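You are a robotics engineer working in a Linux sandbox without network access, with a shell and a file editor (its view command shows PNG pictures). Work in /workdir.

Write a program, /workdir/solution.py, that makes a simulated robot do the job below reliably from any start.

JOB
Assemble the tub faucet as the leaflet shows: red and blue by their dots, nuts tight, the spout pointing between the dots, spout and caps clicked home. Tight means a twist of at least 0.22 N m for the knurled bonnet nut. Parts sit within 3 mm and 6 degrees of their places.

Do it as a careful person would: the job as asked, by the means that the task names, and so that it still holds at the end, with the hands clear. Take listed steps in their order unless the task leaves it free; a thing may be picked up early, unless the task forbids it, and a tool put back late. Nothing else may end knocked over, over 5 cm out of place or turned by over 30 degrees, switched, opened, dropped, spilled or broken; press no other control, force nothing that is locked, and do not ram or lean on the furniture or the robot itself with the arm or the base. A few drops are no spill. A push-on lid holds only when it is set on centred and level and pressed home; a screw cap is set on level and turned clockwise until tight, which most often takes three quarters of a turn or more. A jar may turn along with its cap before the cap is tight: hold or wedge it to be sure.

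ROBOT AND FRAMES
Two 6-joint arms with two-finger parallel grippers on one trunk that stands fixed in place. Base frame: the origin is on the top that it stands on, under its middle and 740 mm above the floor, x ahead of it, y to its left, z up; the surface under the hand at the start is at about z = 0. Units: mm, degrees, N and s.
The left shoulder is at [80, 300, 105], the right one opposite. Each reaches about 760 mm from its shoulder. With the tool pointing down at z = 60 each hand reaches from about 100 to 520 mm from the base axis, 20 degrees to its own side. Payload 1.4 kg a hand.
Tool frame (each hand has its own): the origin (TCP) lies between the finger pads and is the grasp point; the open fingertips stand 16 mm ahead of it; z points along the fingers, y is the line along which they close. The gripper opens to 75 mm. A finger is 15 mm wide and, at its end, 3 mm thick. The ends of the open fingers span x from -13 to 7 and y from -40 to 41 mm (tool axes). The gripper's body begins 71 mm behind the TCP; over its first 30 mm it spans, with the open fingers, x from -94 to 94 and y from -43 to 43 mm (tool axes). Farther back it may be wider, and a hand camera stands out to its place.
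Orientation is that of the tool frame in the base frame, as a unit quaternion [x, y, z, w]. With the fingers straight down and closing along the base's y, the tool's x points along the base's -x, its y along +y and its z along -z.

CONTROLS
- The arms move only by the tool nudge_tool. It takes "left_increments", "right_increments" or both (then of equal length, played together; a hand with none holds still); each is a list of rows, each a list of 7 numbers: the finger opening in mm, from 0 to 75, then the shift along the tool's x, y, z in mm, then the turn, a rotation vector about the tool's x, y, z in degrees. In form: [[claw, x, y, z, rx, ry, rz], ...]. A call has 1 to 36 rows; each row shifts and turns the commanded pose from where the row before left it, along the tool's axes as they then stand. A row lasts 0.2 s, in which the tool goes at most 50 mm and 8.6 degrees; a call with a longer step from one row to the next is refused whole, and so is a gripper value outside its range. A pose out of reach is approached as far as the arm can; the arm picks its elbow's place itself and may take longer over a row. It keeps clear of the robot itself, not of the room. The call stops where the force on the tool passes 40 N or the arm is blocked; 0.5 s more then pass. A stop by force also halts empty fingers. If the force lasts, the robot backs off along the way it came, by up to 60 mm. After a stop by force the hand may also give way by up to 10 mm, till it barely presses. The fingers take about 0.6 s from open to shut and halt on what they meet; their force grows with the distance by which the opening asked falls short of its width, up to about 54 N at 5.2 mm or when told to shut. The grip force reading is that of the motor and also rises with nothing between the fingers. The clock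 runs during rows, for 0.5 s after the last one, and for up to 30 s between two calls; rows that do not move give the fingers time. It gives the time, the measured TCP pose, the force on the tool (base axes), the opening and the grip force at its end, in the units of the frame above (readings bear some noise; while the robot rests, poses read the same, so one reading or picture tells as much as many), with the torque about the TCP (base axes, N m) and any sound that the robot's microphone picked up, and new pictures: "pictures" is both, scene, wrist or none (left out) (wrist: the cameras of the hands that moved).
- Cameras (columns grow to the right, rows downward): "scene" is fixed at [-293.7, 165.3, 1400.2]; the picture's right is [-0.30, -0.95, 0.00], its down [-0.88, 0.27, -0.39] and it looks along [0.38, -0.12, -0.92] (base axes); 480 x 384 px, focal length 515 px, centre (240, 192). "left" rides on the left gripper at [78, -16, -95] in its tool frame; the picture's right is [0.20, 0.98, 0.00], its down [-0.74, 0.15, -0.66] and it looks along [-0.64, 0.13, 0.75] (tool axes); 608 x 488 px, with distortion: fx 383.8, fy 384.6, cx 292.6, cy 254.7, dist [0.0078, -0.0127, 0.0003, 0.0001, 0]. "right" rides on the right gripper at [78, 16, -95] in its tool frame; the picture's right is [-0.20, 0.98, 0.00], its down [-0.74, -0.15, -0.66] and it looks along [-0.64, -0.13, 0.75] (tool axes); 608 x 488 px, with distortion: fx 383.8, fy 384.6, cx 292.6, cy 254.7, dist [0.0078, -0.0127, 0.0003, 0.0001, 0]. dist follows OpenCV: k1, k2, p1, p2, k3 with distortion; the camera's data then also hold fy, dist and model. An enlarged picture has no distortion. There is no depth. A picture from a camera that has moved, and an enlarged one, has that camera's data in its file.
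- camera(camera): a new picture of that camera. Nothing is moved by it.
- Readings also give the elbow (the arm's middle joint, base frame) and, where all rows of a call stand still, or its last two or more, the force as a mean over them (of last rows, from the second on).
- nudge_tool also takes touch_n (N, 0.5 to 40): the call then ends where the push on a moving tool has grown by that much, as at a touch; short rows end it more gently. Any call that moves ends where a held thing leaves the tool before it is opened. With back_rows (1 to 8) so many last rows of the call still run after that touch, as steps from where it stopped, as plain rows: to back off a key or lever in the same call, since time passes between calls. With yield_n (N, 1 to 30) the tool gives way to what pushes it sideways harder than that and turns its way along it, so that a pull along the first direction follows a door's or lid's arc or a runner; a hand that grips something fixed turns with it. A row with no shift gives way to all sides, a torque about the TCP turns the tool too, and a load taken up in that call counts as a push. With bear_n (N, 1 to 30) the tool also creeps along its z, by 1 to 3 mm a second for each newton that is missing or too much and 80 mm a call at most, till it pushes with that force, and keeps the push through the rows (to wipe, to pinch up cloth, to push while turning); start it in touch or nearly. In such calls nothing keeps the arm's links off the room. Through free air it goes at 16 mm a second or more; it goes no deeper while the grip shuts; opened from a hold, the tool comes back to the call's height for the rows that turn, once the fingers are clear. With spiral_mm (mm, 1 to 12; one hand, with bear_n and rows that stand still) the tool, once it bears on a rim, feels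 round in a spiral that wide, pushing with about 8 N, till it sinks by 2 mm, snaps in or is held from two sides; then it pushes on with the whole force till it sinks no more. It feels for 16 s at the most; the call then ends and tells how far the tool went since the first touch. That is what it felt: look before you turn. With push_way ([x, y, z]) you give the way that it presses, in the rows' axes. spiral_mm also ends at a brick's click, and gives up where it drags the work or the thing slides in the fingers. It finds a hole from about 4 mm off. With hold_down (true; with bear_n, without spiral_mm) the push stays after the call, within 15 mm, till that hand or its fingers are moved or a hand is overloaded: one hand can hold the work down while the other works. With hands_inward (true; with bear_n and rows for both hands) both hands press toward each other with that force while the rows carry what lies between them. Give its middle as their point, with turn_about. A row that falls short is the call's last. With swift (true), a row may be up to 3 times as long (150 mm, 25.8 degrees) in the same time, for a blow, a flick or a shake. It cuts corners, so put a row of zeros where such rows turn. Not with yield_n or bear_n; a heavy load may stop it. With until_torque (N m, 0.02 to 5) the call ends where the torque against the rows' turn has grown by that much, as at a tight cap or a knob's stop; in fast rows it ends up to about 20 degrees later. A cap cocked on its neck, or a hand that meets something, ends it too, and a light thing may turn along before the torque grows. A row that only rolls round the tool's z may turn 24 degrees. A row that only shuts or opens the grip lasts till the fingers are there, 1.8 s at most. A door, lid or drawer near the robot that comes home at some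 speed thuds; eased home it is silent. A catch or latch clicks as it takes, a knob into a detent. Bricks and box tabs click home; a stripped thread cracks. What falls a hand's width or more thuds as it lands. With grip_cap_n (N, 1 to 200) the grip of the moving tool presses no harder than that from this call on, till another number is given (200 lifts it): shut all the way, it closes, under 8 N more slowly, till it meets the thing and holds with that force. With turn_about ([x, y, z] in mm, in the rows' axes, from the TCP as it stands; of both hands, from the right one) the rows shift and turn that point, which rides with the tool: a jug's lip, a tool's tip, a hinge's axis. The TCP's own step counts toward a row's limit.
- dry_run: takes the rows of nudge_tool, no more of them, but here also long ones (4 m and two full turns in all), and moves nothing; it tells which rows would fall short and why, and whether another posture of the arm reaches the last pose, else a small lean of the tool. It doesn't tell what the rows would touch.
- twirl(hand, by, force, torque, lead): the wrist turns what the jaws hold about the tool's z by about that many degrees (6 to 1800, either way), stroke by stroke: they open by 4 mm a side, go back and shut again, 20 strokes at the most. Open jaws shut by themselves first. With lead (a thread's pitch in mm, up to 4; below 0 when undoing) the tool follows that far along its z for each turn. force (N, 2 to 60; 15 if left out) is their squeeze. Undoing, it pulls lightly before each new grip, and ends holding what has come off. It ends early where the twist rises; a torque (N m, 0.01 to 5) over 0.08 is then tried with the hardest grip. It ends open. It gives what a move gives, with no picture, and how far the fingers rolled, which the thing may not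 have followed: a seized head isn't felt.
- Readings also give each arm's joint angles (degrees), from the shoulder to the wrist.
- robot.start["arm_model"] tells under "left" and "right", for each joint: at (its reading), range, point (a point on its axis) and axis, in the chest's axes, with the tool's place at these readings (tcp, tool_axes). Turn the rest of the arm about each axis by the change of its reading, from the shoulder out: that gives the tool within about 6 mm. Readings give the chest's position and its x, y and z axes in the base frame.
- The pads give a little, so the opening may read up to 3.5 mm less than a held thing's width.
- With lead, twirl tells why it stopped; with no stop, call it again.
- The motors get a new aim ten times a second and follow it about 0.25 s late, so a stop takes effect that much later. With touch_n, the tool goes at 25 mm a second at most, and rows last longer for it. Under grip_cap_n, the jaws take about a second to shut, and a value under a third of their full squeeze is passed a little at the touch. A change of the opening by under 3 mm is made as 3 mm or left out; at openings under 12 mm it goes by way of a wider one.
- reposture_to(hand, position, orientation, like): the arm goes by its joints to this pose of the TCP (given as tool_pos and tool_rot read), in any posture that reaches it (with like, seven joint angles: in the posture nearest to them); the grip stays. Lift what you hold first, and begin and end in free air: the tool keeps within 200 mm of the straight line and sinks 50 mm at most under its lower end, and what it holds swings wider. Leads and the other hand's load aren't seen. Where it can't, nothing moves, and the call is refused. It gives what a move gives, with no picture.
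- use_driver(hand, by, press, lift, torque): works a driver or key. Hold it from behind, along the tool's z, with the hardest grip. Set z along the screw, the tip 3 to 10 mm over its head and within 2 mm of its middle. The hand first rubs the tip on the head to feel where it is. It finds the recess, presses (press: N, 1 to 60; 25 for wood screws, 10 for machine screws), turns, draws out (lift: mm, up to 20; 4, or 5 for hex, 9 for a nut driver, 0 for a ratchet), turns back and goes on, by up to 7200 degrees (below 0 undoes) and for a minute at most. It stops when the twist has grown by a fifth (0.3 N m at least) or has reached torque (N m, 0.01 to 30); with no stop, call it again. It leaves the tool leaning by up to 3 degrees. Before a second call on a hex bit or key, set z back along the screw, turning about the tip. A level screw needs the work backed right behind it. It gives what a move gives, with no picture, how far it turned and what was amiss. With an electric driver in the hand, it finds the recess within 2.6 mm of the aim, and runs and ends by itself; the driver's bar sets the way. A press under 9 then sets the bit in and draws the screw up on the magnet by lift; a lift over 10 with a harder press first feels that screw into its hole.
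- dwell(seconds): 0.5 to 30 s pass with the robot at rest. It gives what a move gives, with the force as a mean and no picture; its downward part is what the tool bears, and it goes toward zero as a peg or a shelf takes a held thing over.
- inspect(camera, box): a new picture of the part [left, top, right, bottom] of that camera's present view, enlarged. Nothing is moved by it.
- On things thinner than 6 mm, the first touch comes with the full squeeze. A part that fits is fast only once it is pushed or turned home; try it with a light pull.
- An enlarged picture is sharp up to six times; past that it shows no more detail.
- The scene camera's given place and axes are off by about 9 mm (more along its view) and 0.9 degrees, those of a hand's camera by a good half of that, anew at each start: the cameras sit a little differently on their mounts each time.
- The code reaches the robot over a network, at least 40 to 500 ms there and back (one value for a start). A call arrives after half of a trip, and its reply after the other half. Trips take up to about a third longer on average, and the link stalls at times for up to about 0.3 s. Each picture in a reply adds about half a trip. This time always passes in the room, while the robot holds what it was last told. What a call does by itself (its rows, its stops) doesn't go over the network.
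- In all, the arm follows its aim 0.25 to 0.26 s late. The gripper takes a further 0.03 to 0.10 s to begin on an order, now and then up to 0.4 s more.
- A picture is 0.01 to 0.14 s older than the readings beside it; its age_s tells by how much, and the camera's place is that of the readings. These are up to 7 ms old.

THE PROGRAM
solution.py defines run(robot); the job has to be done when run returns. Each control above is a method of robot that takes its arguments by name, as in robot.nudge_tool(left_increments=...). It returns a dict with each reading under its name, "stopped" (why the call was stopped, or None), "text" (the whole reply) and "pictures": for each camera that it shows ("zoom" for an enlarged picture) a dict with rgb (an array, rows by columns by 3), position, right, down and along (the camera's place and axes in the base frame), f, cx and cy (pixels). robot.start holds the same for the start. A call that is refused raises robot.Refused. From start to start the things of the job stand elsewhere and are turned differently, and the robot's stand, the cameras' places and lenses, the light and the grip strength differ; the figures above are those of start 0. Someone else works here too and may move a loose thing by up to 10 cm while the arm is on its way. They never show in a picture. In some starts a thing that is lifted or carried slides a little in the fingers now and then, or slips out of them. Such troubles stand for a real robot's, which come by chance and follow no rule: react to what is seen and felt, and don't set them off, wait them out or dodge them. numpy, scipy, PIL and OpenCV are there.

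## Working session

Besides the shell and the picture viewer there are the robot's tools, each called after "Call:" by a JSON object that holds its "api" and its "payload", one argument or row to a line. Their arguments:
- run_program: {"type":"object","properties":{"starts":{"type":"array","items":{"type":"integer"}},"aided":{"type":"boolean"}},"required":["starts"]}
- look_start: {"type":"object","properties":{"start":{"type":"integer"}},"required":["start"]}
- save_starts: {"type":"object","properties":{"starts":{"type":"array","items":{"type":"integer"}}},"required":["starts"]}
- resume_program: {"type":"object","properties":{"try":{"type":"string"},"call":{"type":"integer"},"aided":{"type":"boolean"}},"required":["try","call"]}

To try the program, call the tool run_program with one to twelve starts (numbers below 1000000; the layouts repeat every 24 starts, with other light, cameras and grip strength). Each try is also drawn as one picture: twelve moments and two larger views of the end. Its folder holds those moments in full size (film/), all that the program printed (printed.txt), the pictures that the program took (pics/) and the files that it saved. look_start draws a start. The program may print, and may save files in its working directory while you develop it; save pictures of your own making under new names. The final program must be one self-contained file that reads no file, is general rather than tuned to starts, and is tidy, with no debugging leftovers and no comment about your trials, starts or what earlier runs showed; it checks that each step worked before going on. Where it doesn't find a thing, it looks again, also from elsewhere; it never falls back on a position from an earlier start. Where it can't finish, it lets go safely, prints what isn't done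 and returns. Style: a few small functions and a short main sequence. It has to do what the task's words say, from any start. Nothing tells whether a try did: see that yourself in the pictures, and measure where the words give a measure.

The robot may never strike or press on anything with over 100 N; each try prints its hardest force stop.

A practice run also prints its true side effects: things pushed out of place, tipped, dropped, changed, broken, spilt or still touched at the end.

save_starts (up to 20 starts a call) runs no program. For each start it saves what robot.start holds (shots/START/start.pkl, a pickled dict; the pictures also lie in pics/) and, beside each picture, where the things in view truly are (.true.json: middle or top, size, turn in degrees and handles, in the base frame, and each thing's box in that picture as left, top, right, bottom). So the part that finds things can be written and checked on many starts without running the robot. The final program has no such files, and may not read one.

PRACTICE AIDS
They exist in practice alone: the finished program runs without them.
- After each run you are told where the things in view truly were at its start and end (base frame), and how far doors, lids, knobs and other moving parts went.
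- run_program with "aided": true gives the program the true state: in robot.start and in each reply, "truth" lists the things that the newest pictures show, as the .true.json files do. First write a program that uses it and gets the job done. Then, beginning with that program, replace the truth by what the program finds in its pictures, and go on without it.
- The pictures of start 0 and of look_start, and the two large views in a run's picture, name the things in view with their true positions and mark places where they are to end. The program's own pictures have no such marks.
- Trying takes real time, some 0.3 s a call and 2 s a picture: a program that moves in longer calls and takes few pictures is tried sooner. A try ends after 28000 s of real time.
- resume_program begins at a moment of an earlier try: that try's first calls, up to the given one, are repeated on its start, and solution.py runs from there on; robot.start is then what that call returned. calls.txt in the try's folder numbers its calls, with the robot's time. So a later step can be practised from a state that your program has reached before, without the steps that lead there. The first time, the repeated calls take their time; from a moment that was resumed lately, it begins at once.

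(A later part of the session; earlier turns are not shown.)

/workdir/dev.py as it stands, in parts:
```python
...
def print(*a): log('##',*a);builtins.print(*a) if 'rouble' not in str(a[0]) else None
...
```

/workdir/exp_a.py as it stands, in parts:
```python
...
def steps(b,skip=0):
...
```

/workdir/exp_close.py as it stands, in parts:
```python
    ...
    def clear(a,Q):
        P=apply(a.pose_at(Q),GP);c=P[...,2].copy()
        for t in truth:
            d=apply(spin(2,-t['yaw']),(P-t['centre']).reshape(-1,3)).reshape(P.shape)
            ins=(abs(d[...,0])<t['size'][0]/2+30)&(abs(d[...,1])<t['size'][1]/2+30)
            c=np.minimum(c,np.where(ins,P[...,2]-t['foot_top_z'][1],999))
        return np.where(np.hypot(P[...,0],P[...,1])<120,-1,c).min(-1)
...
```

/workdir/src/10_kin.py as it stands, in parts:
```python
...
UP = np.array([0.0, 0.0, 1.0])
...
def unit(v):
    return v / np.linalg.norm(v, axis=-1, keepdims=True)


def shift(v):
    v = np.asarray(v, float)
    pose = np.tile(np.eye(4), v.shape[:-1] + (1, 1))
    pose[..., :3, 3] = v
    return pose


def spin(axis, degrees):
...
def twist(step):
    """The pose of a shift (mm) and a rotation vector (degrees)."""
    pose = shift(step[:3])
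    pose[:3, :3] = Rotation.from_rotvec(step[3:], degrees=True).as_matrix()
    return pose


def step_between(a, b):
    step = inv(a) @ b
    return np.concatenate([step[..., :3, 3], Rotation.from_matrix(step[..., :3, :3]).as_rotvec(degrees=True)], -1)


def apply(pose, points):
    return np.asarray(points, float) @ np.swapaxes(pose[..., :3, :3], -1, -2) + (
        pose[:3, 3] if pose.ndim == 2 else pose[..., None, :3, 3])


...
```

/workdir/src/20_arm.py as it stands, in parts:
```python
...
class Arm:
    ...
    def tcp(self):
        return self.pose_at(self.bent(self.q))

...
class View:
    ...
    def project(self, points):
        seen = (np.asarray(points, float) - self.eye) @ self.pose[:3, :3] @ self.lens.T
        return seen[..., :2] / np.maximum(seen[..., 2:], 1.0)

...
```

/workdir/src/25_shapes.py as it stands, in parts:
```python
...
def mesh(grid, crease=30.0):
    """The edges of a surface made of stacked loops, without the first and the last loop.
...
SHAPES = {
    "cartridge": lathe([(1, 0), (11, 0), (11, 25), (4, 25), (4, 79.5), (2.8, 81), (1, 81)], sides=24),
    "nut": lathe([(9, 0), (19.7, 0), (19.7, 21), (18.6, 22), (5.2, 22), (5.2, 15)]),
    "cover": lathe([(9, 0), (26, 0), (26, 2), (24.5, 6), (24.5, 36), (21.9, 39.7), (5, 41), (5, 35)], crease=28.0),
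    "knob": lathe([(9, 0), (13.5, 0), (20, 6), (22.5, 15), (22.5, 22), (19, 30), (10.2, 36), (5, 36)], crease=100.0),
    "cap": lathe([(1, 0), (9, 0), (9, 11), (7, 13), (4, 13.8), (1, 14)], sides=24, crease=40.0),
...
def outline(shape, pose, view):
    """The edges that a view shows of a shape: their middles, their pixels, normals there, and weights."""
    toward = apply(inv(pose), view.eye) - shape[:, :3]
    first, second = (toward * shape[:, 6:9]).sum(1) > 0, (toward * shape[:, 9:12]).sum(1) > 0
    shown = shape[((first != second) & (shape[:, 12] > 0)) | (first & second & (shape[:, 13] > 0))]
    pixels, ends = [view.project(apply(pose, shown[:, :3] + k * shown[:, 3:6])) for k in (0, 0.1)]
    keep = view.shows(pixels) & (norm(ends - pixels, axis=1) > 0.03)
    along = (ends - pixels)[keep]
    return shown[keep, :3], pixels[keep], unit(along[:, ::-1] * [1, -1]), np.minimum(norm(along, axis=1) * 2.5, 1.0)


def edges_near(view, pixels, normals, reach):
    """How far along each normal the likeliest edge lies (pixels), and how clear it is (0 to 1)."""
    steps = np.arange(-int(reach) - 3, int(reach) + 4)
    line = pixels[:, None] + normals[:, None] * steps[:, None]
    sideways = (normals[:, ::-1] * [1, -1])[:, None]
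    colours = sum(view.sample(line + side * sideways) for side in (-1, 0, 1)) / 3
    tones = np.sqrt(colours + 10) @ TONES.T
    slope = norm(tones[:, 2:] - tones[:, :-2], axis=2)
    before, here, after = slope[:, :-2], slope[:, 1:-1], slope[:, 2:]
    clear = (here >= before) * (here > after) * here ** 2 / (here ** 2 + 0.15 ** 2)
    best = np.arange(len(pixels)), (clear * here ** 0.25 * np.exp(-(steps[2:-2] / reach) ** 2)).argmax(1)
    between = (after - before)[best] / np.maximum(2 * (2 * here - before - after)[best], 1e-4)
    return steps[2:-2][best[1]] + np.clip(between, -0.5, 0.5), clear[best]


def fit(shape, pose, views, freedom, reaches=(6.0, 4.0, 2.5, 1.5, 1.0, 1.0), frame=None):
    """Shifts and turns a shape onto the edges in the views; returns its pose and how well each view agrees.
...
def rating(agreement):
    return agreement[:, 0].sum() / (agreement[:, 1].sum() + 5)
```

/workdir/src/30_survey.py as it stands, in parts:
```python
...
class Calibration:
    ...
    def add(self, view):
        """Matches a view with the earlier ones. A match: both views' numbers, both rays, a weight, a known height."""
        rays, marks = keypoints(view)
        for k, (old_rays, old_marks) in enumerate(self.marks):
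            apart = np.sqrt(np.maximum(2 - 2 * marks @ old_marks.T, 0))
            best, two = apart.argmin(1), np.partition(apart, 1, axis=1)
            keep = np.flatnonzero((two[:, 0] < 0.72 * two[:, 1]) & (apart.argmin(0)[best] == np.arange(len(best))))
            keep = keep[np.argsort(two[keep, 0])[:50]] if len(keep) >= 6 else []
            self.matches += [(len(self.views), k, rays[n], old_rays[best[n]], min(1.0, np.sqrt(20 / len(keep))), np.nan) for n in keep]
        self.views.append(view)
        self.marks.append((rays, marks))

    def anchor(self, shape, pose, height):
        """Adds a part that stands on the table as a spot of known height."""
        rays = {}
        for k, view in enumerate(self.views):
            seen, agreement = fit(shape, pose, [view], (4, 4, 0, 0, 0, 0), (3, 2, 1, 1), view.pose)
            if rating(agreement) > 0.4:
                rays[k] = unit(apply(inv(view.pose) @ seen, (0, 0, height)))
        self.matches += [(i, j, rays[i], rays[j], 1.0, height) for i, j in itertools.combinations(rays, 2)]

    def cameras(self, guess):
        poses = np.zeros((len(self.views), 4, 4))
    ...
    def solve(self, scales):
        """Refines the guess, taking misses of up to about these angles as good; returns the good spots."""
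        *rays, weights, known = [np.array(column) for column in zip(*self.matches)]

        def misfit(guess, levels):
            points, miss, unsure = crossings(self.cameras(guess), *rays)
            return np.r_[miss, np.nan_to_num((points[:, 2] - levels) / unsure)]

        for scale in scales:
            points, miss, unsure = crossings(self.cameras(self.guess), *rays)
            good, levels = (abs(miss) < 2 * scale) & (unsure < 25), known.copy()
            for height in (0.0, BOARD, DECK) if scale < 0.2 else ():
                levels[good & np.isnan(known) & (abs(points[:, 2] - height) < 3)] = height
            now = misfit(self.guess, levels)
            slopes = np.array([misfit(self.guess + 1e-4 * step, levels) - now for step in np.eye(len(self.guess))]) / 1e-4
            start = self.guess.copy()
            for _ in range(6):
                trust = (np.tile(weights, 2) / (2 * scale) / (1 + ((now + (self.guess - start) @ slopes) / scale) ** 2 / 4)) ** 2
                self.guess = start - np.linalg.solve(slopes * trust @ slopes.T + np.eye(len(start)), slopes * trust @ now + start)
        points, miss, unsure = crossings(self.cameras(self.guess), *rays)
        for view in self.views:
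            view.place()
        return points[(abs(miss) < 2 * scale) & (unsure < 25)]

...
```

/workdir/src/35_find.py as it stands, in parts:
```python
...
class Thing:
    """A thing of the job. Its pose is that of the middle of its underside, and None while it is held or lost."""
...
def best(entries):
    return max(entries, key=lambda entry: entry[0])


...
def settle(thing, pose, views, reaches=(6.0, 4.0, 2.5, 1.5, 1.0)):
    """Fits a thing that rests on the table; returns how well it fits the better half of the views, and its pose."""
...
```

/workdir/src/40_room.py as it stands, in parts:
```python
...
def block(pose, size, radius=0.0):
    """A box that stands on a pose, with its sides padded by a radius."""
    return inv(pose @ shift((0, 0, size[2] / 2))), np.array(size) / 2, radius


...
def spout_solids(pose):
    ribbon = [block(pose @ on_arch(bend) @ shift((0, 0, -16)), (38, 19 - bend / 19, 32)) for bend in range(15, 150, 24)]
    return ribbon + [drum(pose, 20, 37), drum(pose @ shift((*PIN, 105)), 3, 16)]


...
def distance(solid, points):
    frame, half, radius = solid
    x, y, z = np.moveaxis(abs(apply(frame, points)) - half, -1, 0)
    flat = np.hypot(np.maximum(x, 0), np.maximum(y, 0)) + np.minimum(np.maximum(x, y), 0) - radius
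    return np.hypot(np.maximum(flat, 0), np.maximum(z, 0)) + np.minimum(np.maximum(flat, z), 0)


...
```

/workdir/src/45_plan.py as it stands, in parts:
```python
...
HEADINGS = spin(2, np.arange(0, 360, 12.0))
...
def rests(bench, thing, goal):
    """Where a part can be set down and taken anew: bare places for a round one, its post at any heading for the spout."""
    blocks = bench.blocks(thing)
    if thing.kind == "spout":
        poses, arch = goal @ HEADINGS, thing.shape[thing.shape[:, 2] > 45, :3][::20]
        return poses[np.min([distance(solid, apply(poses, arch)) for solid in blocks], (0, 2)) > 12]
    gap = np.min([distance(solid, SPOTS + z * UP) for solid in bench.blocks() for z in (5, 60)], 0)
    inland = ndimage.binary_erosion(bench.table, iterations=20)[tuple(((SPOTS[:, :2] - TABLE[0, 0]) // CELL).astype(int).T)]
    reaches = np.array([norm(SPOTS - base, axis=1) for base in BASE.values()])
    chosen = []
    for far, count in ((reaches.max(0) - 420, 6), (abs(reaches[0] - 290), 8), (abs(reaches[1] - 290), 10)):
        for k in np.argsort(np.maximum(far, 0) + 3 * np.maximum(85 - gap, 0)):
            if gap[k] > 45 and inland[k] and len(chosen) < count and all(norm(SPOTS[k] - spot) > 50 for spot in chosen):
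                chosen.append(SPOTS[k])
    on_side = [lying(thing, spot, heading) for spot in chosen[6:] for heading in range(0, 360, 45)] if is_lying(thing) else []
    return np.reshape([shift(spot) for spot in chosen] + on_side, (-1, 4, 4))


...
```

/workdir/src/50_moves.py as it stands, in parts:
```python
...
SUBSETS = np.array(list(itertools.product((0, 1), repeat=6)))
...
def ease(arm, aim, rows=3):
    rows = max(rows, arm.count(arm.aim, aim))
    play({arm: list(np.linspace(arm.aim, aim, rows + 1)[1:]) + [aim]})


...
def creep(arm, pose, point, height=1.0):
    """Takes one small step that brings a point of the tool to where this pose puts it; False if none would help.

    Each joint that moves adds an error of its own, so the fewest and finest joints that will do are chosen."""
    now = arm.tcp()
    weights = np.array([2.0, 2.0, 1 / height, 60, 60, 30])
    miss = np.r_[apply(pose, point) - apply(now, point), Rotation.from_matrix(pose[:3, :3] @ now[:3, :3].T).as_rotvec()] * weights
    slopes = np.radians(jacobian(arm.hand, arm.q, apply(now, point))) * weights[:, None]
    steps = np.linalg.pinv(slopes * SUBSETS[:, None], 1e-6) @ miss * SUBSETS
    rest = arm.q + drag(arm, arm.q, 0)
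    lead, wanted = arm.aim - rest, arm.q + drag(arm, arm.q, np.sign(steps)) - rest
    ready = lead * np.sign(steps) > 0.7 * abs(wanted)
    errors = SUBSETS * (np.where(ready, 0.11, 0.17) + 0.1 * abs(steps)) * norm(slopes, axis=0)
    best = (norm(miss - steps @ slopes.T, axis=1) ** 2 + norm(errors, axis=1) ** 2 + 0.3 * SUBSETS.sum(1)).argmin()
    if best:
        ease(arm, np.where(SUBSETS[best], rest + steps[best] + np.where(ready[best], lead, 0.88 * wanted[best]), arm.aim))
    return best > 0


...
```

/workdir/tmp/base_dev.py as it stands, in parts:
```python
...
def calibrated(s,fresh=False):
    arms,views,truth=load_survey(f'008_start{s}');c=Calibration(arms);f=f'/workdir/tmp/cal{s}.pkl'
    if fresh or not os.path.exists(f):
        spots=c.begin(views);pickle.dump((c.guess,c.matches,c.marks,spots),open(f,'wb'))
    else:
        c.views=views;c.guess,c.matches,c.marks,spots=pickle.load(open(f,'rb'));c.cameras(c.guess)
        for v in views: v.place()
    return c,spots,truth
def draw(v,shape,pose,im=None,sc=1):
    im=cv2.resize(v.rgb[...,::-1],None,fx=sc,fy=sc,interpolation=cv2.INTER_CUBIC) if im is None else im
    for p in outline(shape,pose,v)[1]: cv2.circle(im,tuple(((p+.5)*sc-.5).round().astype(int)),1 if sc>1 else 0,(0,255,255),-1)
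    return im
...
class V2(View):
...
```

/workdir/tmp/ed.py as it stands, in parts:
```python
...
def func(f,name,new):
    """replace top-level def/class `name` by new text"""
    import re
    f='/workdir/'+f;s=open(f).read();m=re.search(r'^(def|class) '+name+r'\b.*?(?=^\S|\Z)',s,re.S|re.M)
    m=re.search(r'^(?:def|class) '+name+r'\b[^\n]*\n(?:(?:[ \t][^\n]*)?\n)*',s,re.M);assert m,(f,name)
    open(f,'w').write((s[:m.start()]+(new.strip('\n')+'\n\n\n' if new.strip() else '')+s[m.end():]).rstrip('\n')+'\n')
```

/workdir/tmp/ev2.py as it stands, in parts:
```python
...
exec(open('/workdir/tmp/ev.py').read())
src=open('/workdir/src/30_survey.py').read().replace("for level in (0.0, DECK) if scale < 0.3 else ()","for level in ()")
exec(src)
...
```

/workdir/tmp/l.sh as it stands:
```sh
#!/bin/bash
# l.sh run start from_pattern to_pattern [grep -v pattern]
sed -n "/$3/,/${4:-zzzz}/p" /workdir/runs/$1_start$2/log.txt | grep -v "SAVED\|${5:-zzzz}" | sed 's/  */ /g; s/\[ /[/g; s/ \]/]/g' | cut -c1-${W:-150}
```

```bash
cd /workdir; ls runs | tail -30; cat tmp/ck2.py; cat tmp/d2.py; cat tmp/v1.py
```

```text
015_start0
015_start12
015_start14
015_start7
015_start9
016_start14
017_start7
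018_start7
019_start7
020_start7
021_start7
022_start0
022_start11
022_start13
022_start2
022_start20
022_start3
022_start7
022_start9
023_start2
024_start0
024_start11
024_start2
024_start20
024_start23
024_start3
024_start5
024_start9
025_start2
025_start5
exec(open('/workdir/tmp/base_dev.py').read())
rows=[]
for f in sorted(glob.glob('/workdir/runs/02[24]_start*/views/*_left_*.pkl')):
    v=V2(f)
    if v.kind in CLICKING or v.part[2,3]<30: continue
    v.room=hand_mask(v,5,False)
    fits=[fit(SHAPES[v.kind],shift(z*UP)@v.part,[v],(0.7,0.7,3,0,0,0),(3,2,1.5,1)) for z in(0,4,8,13,20)]
    R=[(round(rating(a),2),round(p[2,3]-v.part[2,3],1)) for p,a in fits];b=max(R)
    s=fit(SHAPES[v.kind],v.part,[v],(2,2,1.5,0,0,0),(3,2,1.5,1));rows.append((v.kind,rating(s[1]),b))
    if b[0]<.15 or b[1]>3: print(f.split('runs/')[1],R,'seat',round(rating(s[1]),2),(s[0]-v.part)[:3,3].round(1))
for k in('cartridge','nut','cover','knob','flange'):
    r=np.array([(x[1],*x[2]) for x in rows if x[0]==k]);print(k,len(r),np.percentile(r[:,0],[0,10,50]),np.percentile(r[:,1]-r[:,0],[50,90,100]),np.percentile(r[:,2],[0,10,50,90,100]))
exec(open('/workdir/tmp/base_dev.py').read())
for run,s,tag,k in(('024',5,'put_on_spout',-1),('024',2,'find_things',0),('024',0,'put_on_red_cartridge',1)):
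    b=state_of(run,s,tag);th=b.parts[k];C=choices(b,th,goal_of(b,th),rise_to(th));print(th.name,th.pose[:3,3],len(C))
    for c,a,g,r in C[:6]:
        q=a.joints_for(th.pose@g);print('  ',round(c,1),a.hand,lean_of(g),round(g[2,3]),q.round(),elbow_room(a,q[None],gap_for(th)).round(),r is not None)
exec(open('/workdir/tmp/base_dev.py').read())
ims=[]
for f in sys.argv[1:]:
    v=V2(f);v.room[:]=True;im=draw(v,SHAPES[v.kind],v.part) if hasattr(v,'part') else v.rgb[...,::-1].copy();cv2.putText(im,f.split('runs/')[-1].replace('views/',''),(5,15),0,.5,(255,255,255),2);ims.append(im)
while len(ims)%3: ims.append(ims[0]*0)
cv2.imwrite('/workdir/tmp/a.png',cv2.resize(np.vstack([np.hstack(ims[k:k+3]) for k in range(0,len(ims),3)]),None,fx=.8,fy=.8,interpolation=cv2.INTER_AREA))
```

```bash
cd /workdir && for r in runs/02[24]_start*/log.txt; do awk '/^STEP/{k=$2} /sight/{sub(/.*rated /,"");gsub(/[\[\],]/,"");m=0;for(i=1;i<=NF;i++)if($i>m)m=$i;n=split(k,a,"_");print a[n],m}' $r; done | sort -k1,1 -k2,2n | awk '{c[$1]=c[$1]" "$2} END{for(k in c)print k,c[k]}' | cut -c1-200; W=190 tmp/l.sh 024 23 "STEP put_on_spout" "STEP retire" | head -32; ls runs/024_start23/views | grep spout
```

```text
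flange  0.3 0.33 0.4 0.4 0.44 0.46 0.46
cap  0.38 0.49 0.52 0.56 0.57 0.59 0.59 0.6 0.6 0.61 0.61 0.61 0.62 0.63 0.67
nut  0.38 0.4 0.45 0.45 0.48 0.5 0.51 0.52 0.53 0.54 0.54 0.54 0.55 0.56 0.56 0.57 0.58 0.59 0.59 0.62 0.63 0.65 0.65 0.67
cartridge  0.17 0.2 0.21 0.21 0.28 0.29 0.29 0.3 0.3 0.31 0.34 0.35 0.37 0.37 0.38 0.38 0.38 0.39 0.39 0.4 0.4 0.4 0.4 0.4 0.4 0.4 0.42 0.42 0.42 0.43 0.43 0.43 0.43 0.44 0.46 0.51 0.51 0.51 0.52 0.52
spout  0 0.03 0.29 0.36 0.37 0.55
knob  0.03 0.03 0.04 0.04 0.05 0.23 0.24 0.25 0.26 0.27 0.27 0.29 0.29 0.45 0.47 0.48 0.5 0.5 0.51 0.54 0.55 0.55 0.56 0.57 0.57 0.57 0.58 0.59 0.6 0.6 0.62 0.63 0.63 0.65 0.66 0.68
cover  0.24 0.29 0.38 0.43 0.44 0.45 0.48 0.48 0.49 0.49 0.5 0.5 0.5 0.51 0.52 0.53 0.53 0.54 0.57 0.57 0.58 0.6 0.62 0.62
button  0.43 0.43 0.56
STEP put_on_spout
 plan spout left lean 68.0 at [780.5 339.8 20.4] relay (array([454.5, 182.8]), -12.0)
 [700] settle 0.13 moved [3.8 2. -0.] 2.4 err [-0.2 -1.4 0.3] yaw -126.0 -132.0
 [707] inhand 0.21 [734.3 375.7 109.5] tilt 1.5 tcp in part 90.4 w 39.8 err [2.3 0.7 1.5] true tilt 5
 [708] inhand 0.21 [734.3 375.7 109.5] tilt 1.5 tcp in part 90.4 w 39.8 err [2.3 0.7 1.5] true tilt 5
 [710] inhand 0.18 [375.7 220.2 151.7] tilt 1.2 tcp in part 90.4 w 39.8 err [2.7 -0.8 4.7] true tilt 5
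 sight [457.7 178.4 57.1] moved [3.2 -4.4] aside [-48.8 -11.5] rated [0.11, 0.07, 0.2, 0.11, 0.37]
 [720] bear 7 [443.7 178.5 76.2] miss [-14. 0.1 -15.3] F [-1.9, 1.5, 3.1] -0.33 w 40.0
 [720] enter True depth 9.4 [443.7 178.5 76.2] miss [-14. 0.1 19.1] F [-1.9, 1.5, 3.1] -0.33 w 40.0
 ! 723 nudge_tool ['heard: thud']
 left spout [424.2 230. 114.4] -147.0 truth ([245.0, 178.0, 20.0], [0.0, 40.0], 90, 44.0)
 plan spout left lean 16.0 at [457.7 178.4 58.6] relay None
 [728] settle 0.09 moved [1.1 -0.4 0.] 0.5 err [179.9 51.3 94.5] yaw -146.5 44.0
## trouble: the spout is not in the fingers
 [746] looked at [458.5 178.6 0.] ['l289', 'l289', 'l289']
 [753] looked at [458.5 178.6 0.] ['l470', 'l468', 'l470']
 found spo .07/31 
 plan spout left lean 60.0 at [747.2 407.5 19.8] relay (array([454.5, 182.8]), -12.0)
 [756] settle 0.07 moved [-1.1 0.1 -0.2] 1.1 err [462.7 186.7 59.6] yaw -41.8 44.0
## trouble: the spout is no longer where it was
 [769] looked at [747.2 407.5 0.] ['l282', 'l289', 'l372']
 [775] looked at [747.2 407.5 0.] ['l472', 'l470', 'l470']
 found spo .04/9 
 plan spout left lean 68.0 at [772.9 341.8 19.4] relay (array([454.5, 182.8]), -12.0)
 [779] settle 0.12 moved [-1.8 -0.6 -0.7] -0.8 err [482.1 200.2 58.7] yaw -129.9 44.0
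## trouble: the spout is not in the fingers
 [800] looked at [771.2 341.2 0.] ['l291', 'l290', 'l381']
 [808] looked at [771.2 341.2 0.] ['l470', 'l472', 'l470']
 found spo .05/8 
 plan spout left lean 76.0 at [772.5 340.1 18.6] relay (array([454.5, 182.8]), -12.0)
 [811] settle 0.12 moved [-0.9 1.4 -0.2] 1.3 err [483.6 201.7 58.5] yaw -131.6 44.0
## trouble: the spout is not in the fingers
0700_rest_spout.pkl
0707_hold_spout.pkl
0708_hold_spout.pkl
0710_hold_spout.pkl
0725_left_spout.pkl
0728_rest_spout.pkl
0756_rest_spout.pkl
0779_rest_spout.pkl
0811_rest_spout.pkl
0844_rest_spout.pkl
0875_rest_spout.pkl
```

```bash
cd /workdir && python3 tmp/v1.py runs/024_start23/views/0700_rest_spout.pkl runs/024_start23/views/0707_hold_spout.pkl runs/024_start23/views/0710_hold_spout.pkl $(ls runs/024_start3/views/*hold_spout.pkl | tail -1) $(ls runs/024_start0/views/*rest_spout.pkl | head -1) $(ls runs/024_start5/views/*hold_spout.pkl | tail -1); grep -h "settle\|inhand" <(for s in 0 3 5 23; do tmp/l.sh 024 $s "STEP put_on_spout" "STEP put_on_button" | head -8; done) | cut -c1-130
```

```text
 [800] settle 0.30 moved [1.1 1.4 0.1] 0.3 err [1.2 0.1 -2.1] yaw -95.9 -96.0
 [710] settle 0.46 moved [-1.2 -0.4 -0.2] -0.0 err [-0.6 -0.5 -0.1] yaw -90.7 -90.0
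 [716] inhand 0.66 [370.1 330.3 119.4] tilt 0.2 tcp in part 68.7 w 36.0 err [-0.9 0.3 -0.6] true tilt 0
 [717] inhand 0.69 [369.9 330.3 119.5] tilt 0.3 tcp in part 68.7 w 36.0 err [-1.1 0.3 -0.5] true tilt 0
 [719] inhand 0.66 [279.8 43.2 154.] tilt 0.7 tcp in part 69.1 w 36.0 err [-1.2 -0.8 0.] true tilt 0
 [740] settle 0.36 moved [-2.6 -0.3 0.1] 0.4 err [-4.1 0.2 2.2] yaw -89.9 -90.0
 [745] inhand 0.57 [362. 516.8 116.7] tilt 0.6 tcp in part 53.0 w 33.6 err [-5. -0.2 1.7] true tilt 1
 [746] inhand 0.61 [361.9 516.7 116.6] tilt 0.6 tcp in part 53.1 w 33.6 err [-4.1 -0.3 1.6] true tilt 1
 [748] inhand 0.60 [271.2 246.4 155.4] tilt 0.1 tcp in part 53.1 w 33.6 err [-2.8 -1.6 2.4] true tilt 0
 [700] settle 0.13 moved [3.8 2. -0.] 2.4 err [-0.2 -1.4 0.3] yaw -126.0 -132.0
 [707] inhand 0.21 [734.3 375.7 109.5] tilt 1.5 tcp in part 90.4 w 39.8 err [2.3 0.7 1.5] true tilt 5
 [708] inhand 0.21 [734.3 375.7 109.5] tilt 1.5 tcp in part 90.4 w 39.8 err [2.3 0.7 1.5] true tilt 5
 [710] inhand 0.18 [375.7 220.2 151.7] tilt 1.2 tcp in part 90.4 w 39.8 err [2.7 -0.8 4.7] true tilt 5
```

View /workdir/tmp/a.png

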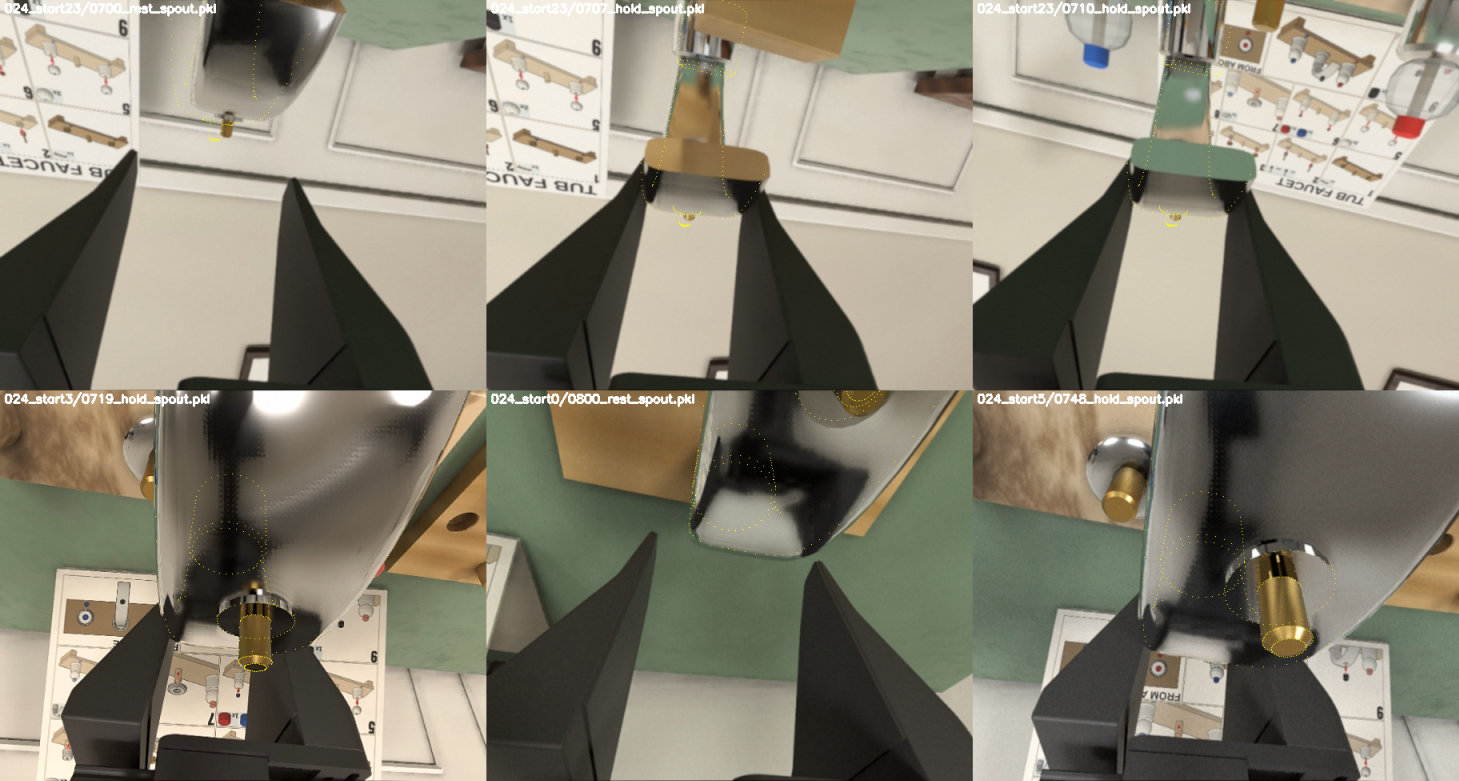

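```bash
cd /workdir && cat > tmp/e1.py <<'EOF'
import sys;sys.path.insert(0,'/workdir/tmp');from ed import *
func('src/25_shapes.py','arch','''
def ribbon(bend):
    """Half the width and half the thickness of the spout's arch at this angle (radians) from its socket."""
    return 18.0 + 0.9 * bend, 9.6 - 1.55 * bend


def arch():
    bends = np.r_[np.linspace(2, 150, 40), 150]
    bend, around = np.meshgrid(np.radians(bends), np.linspace(0, 2 * np.pi, 32, endpoint=False), indexing="ij")
    boxy = (np.cos(around) ** 4 + np.sin(around) ** 4) ** -0.25 * np.r_[np.ones(40), 0.5][:, None]
    across, radius = ribbon(bend)[0] * boxy * np.cos(around), 69.2 + ribbon(bend)[1] * boxy * np.sin(around)
    return mesh(np.stack([across, radius * np.cos(bend) - 68.7, radius * np.sin(bend) + 34.3], -1), 60.0)


def behind_arch(points, eye):
    """True for the spout's points that its arch hides from an eye."""
    x, y, z = np.moveaxis(points[:, None] + unit(eye - points)[:, None] * np.arange(4, 130, 4)[:, None] - (0, -68.7, 34.3), -1, 0)
    bend = np.arctan2(z, y)
    inside = (x / ribbon(bend)[0]) ** 4 + ((np.hypot(y, z) - 69.2) / ribbon(bend)[1]) ** 4 < 0.7
    return (inside & (bend > 0) & (bend < np.radians(150))).any(1)
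''')
sub('src/25_shapes.py','''    pixels, ends = [view.project(apply(pose, shown''','''    if shape is SHAPES["spout"]:
        shown = shown[~behind_arch(shown[:, :3], apply(inv(pose), view.eye))]
    pixels, ends = [view.project(apply(pose, shown''')
func('src/30_survey.py','Calibration',open('/workdir/src/30_survey.py').read().split('\n\n\n')[3].replace('''    def anchor(self, shape, pose, height):
        """Adds a part that stands on the table as a spot of known height."""
        rays = {}
        for k, view in enumerate(self.views):
            seen, agreement = fit(shape, pose, [view], (4, 4, 0, 0, 0, 0), (3, 2, 1, 1), view.pose)
            if rating(agreement) > 0.4:
                rays[k] = unit(apply(inv(view.pose) @ seen, (0, 0, height)))
        self.matches += [(i, j, rays[i], rays[j], 1.0, height) for i, j in itertools.combinations(rays, 2)]

''',''))
sub('src/30_survey.py','A match: both views\' numbers, both rays, a weight, a known height.','A match holds both views\' numbers, both rays and a weight.')
sub('src/30_survey.py','''            best, two = apart.argmin(1), np.partition(apart, 1, axis=1)
            keep = np.flatnonzero((two[:, 0] < 0.72 * two[:, 1]) & (apart.argmin(0)[best] == np.arange(len(best))))''','''            twin, two = apart.argmin(1), np.partition(apart, 1, axis=1)
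            keep = np.flatnonzero((two[:, 0] < 0.72 * two[:, 1]) & (apart.argmin(0)[twin] == np.arange(len(twin))))''')
sub('src/30_survey.py','old_rays[best[n]], min(1.0, np.sqrt(20 / len(keep))), np.nan)','old_rays[twin[n]], min(1.0, np.sqrt(20 / len(keep))))')
sub('src/30_survey.py','*rays, weights, known = ','*rays, weights = ')
sub('src/30_survey.py','(unsure < 25), known.copy()','(unsure < 25), np.full(len(miss), np.nan)')
sub('src/30_survey.py','levels[good & np.isnan(known) & (abs','levels[good & (abs')
sub('src/25_shapes.py','''    best = np.arange(len(pixels)), (clear''','''    peak = np.arange(len(pixels)), (clear''')
sub('src/25_shapes.py','''    between = (after - before)[best] / np.maximum(2 * (2 * here - before - after)[best], 1e-4)
    return steps[2:-2][best[1]] + np.clip(between, -0.5, 0.5), clear[best]''','''    between = (after - before)[peak] / np.maximum(2 * (2 * here - before - after)[peak], 1e-4)
    return steps[2:-2][peak[1]] + np.clip(between, -0.5, 0.5), clear[peak]''')
sub('src/50_moves.py','''    best = (norm(miss''','''    pick = (norm(miss''')
sub('src/50_moves.py','''    if best:
        ease(arm, np.where(SUBSETS[best], rest + steps[best] + np.where(ready[best], lead, 0.88 * wanted[best]), arm.aim))
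    return best > 0''','''    if pick:
        ease(arm, np.where(SUBSETS[pick], rest + steps[pick] + np.where(ready[pick], lead, 0.88 * wanted[pick]), arm.aim))
    return pick > 0''')
sub('src/40_room.py','''    ribbon = [block(pose @ on_arch''','''    pieces = [block(pose @ on_arch''')
sub('src/40_room.py','return ribbon + [','return pieces + [')
sub('src/45_plan.py','''        poses, arch = goal @ HEADINGS, thing.shape[thing.shape[:, 2] > 45, :3][::20]
        return poses[np.min([distance(solid, apply(poses, arch))''','''        poses, points = goal @ HEADINGS, thing.shape[thing.shape[:, 2] > 45, :3][::20]
        return poses[np.min([distance(solid, apply(poses, points))''')
EOF
python3 tmp/e1.py && cat > tmp/s1.py <<'EOF'
exec(open('/workdir/tmp/base_dev.py').read())
S=SHAPES['spout'];ims=[]
def squared(hold,spout=True):
    axis=hold[:3,0];want=np.array([0,np.sign(axis[1]),0])
    turn=Rotation.align_vectors([want],[axis])[0].as_rotvec(degrees=True)
    hold=shift((2,0,8))@twist(np.r_[0,0,0,turn])@shift((-2,0,-8))@hold;hold[1,3]=0;return hold
def tr(v,P):
    t=[t for t in v.truth if t['name']=='arched spout']
    return '' if not t else f"err {(apply(P,(0,-57.5,60))-t[0]['centre']).round(1)} yaw {np.degrees(np.arctan2(P[1,0],P[0,0]))-t[0]['yaw']:.1f} tilt {np.degrees(np.arccos(P[2,2])):.1f}/{t[0]['tilt']}"
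for f in sorted(glob.glob('/workdir/runs/02[24]_start*/views/*_hold_spout.pkl')):
    v=V2(f);h=squared(inv(v.tcp)@v.part);R=[]
    for tilt in(0,-5,5,-10,10,-16,16):
      for drop in(0,5):
        g=shift(-drop*UP)@v.tcp@shift((2,0,8))@spin(1,tilt)@shift((-2,0,-8))@h
        p,a=fit(S,g,[v],(1.5,.7,1.5,.5,2,.5),(3,2,1.5,1,.7),v.tcp);R.append((rating(a),tilt,drop,p))
    r=best(R);print(f.split('runs/')[1][:22],np.round([x[0] for x in R[::2]],2),r[1:3],step_between(v.tcp,r[3]@inv(h)).round(1),tr(v,r[3]))
    if '23' in f or len(ims)<2: ims.append(draw(v,S,r[3]))
for f in sorted(glob.glob('/workdir/runs/02[24]_start*/views/*_rest_spout.pkl'))[:8]:
    v=V2(f);th=Thing('spout');R=[settle(th,v.part@spin(2,t),[v]) for t in(0,-4,4,-8,8)];r=best(R)
    print(f.split('runs/')[1][:22],np.round([x[0] for x in R],2),tr(v,r[1]))
    if '0700' in f: ims.append(draw(v,S,r[1]))
cv2.imwrite('/workdir/tmp/a.png',cv2.resize(np.vstack([np.hstack(ims[:3]),np.hstack(ims[3:6])]),None,fx=.8,fy=.8,interpolation=cv2.INTER_AREA))
EOF
python3 tmp/s1.py
```

```text
022_start13/views/0827 [0.21 0.17 0.08 0.11 0.06 0.15 0.06] (5, 5) [ 1.3 -0.4  5.1 -0.2  4.3 -0.1] err [-3.8  4.2 -0.4] yaw -2.7 tilt 4.7/1
022_start13/views/0828 [0.17 0.22 0.1  0.11 0.08 0.15 0.02] (5, 5) [ 0.8 -0.5  5.1 -0.2  4.2 -0.1] err [-4.1  4.1 -0.5] yaw -2.7 tilt 4.7/1
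022_start13/views/0830 [0.2  0.21 0.11 0.08 0.08 0.17 0.04] (-5, 0) [ 0.1  0.3 -0.7  0.2 -4.2  0.1] err [-3.7  1.  -4.5] yaw -3.0 tilt 3.7/1
022_start13/views/0842 [0.2  0.24 0.14 0.1  0.09 0.18 0.07] (-5, 0) [ 0.1  0.3 -0.8  0.2 -4.2  0.1] err [-3.2  1.5 -4.8] yaw -2.8 tilt 4.2/1
022_start7/views/0709_ [0.26 0.2  0.26 0.14 0.18 0.1  0.13] (5, 0) [-0.7  0.1 -0.7 -0.4  4.3 -0.1] err [-1.2 -2.2  3.2] yaw 3.0 tilt 4.1/0
022_start7/views/0710_ [0.29 0.19 0.26 0.14 0.21 0.1  0.13] (0, 0) [ 1.1  0.4 -0.7  0.2  0.5  0.2] err [-2.3 -1.5 -0.6] yaw 2.6 tilt 0.9/0
022_start7/views/0712_ [0.31 0.16 0.3  0.16 0.22 0.1  0.17] (0, 0) [ 1.2  0.5 -1.1 -0.1  0.4  0.1] err [-1.6 -1.5  0.6] yaw 2.1 tilt 1.1/1
024_start0/views/0893_ [0.03 0.05 0.07 0.04 0.05 0.06 0.04] (-16, 5) [  2.9  -0.1   4.7   0.1 -16.1  -0. ] err [  1.4  12.5 -13.9] yaw -15.3 tilt 16.2/9
024_start0/views/0894_ [0.1  0.05 0.06 0.05 0.04 0.05 0.04] (0, 0) [-0.1 -0.6  0.4 -0.  -0.2 -0.2] err [ 3.  11.9  6.4] yaw -15.1 tilt 0.5/9
024_start0/views/0897_ [0.04 0.06 0.05 0.06 0.08 0.09 0.06] (-16, 5) [  3.2   0.    4.9  -0.1 -16.1  -0.1] err [  8.  -12.7 -13.7] yaw -14.9 tilt 16.6/9
024_start0/views/0908_ [0.05 0.06 0.04 0.05 0.07 0.07 0.05] (5, 5) [ 0.7  0.   4.6 -0.   5.1  0. ] err [  5.3 -13.1   8.8] yaw -15.3 tilt 5.5/8
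024_start23/views/0707 [0.1  0.07 0.18 0.07 0.12 0.06 0.08] (5, 0) [-0.8 -0.5 -0.1 -0.2  4.3  0.1] err [ 1.5  3.6 -2.2] yaw 2.5 tilt 5.5/5
024_start23/views/0708 [0.1  0.06 0.17 0.07 0.13 0.07 0.08] (5, 0) [-0.8 -0.5 -0.1 -0.2  4.4  0.1] err [ 1.5  3.5 -2.2] yaw 2.5 tilt 5.5/5
024_start23/views/0710 [0.12 0.11 0.16 0.07 0.11 0.09 0.09] (5, 0) [-0.6 -0.  -0.4  0.4  4.6 -0.1] err [2.5 2.4 0.7] yaw 2.0 tilt 5.3/5
024_start3/views/0716_ [0.53 0.13 0.12 0.08 0.08 0.07 0.04] (0, 0) [-0.8 -0.5  0.4 -0.  -0.2 -1. ] err [ 0.   0.5 -0.9] yaw -1.9 tilt 0.2/0
024_start3/views/0717_ [0.52 0.14 0.11 0.08 0.06 0.07 0.04] (0, 0) [-0.5 -0.5  0.2 -0.1 -0.1 -0.9] err [-0.5  0.5 -0.7] yaw -1.9 tilt 0.2/0
024_start3/views/0719_ [0.5  0.15 0.25 0.08 0.17 0.07 0.16] (0, 0) [ 0.7 -0.8 -0.2 -0.2  0.3 -0.5] err [-1.9 -0.5  0.3] yaw -1.8 tilt 1.3/0
024_start5/views/0745_ [0.55 0.17 0.22 0.06 0.14 0.06 0.04] (0, 0) [ 0.1 -0.2  0.2 -0.5  0.1 -0.1] err [-5.1  0.1  1.6] yaw 1.1 tilt 0.7/1
024_start5/views/0746_ [0.55 0.16 0.27 0.06 0.16 0.05 0.02] (0, 0) [ 0.1 -0.2  0.1 -0.5  0.1 -0.1] err [-4.1 -0.1  1.6] yaw 1.1 tilt 0.7/1
024_start5/views/0748_ [0.52 0.19 0.26 0.08 0.26 0.06 0.06] (0, 0) [-0.2 -0.2 -0.  -0.4 -0.1 -0.1] err [-2.6 -1.5  2.3] yaw 0.7 tilt 0.2/0
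022_start13/views/0817 [0.24 0.28 0.19 0.25 0.2 ] err [ 1.2  4.4 -0.4] yaw -4.8 tilt 0.0/0
022_start7/views/0699_ [0.59 0.19 0.55 0.19 0.24] err [-1.4 -0.1 -0.3] yaw 3.0 tilt 0.0/0
024_start0/views/0800_ [0.37 0.36 0.22 0.27 0.12] err [ 0.4 -0.4 -1.9] yaw 0.9 tilt 0.0/0
024_start0/views/0826_ [0.52 0.22 0.31 0.24 0.24] err [ 1.2  0.3 -0.5] yaw 0.4 tilt 0.0/0
024_start0/views/0852_ [0.3  0.21 0.4  0.24 0.4 ] err [-0.2  0.8 -1.3] yaw -1.3 tilt 0.0/0
024_start0/views/0883_ [0.07 0.12 0.07 0.18 0.11] err [ 0.5 28.6  3. ] yaw -27.4 tilt 0.0/5
024_start0/views/0923_ [0.14 0.13 0.14 0.13 0.15] err [  6.1  -4.2 -12.8] yaw -6.9 tilt 4.0/9
024_start0/views/0952_ [0.02 0.03 0.02 0.05 0.03] err [ 78.6 261.7 -43.1] yaw -167.3 tilt 0.0/9Traceback (most recent call last):
  File "/workdir/tmp/s1.py", line 22, in <module>
    cv2.imwrite('/workdir/tmp/a.png',cv2.resize(np.vstack([np.hstack(ims[:3]),np.hstack(ims[3:6])]),None,fx=.8,fy=.8,interpolation=cv2.INTER_AREA))
                                                ~~~~~~~~~^^^^^^^^^^^^^^^^^^^^^^^^^^^^^^^^^^^^^^^^^^
    return _nx.concatenate(arrs, 0, dtype=dtype, casting=casting)
           ~~~~~~~~~~~~~~~^^^^^^^^^^^^^^^^^^^^^^^^^^^^^^^^^^^^^^^
ValueError: all the input array dimensions except for the concatenation axis must match exactly, but along dimension 1, the array at index 0 has size 1824 and the array at index 1 has size 1216
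```

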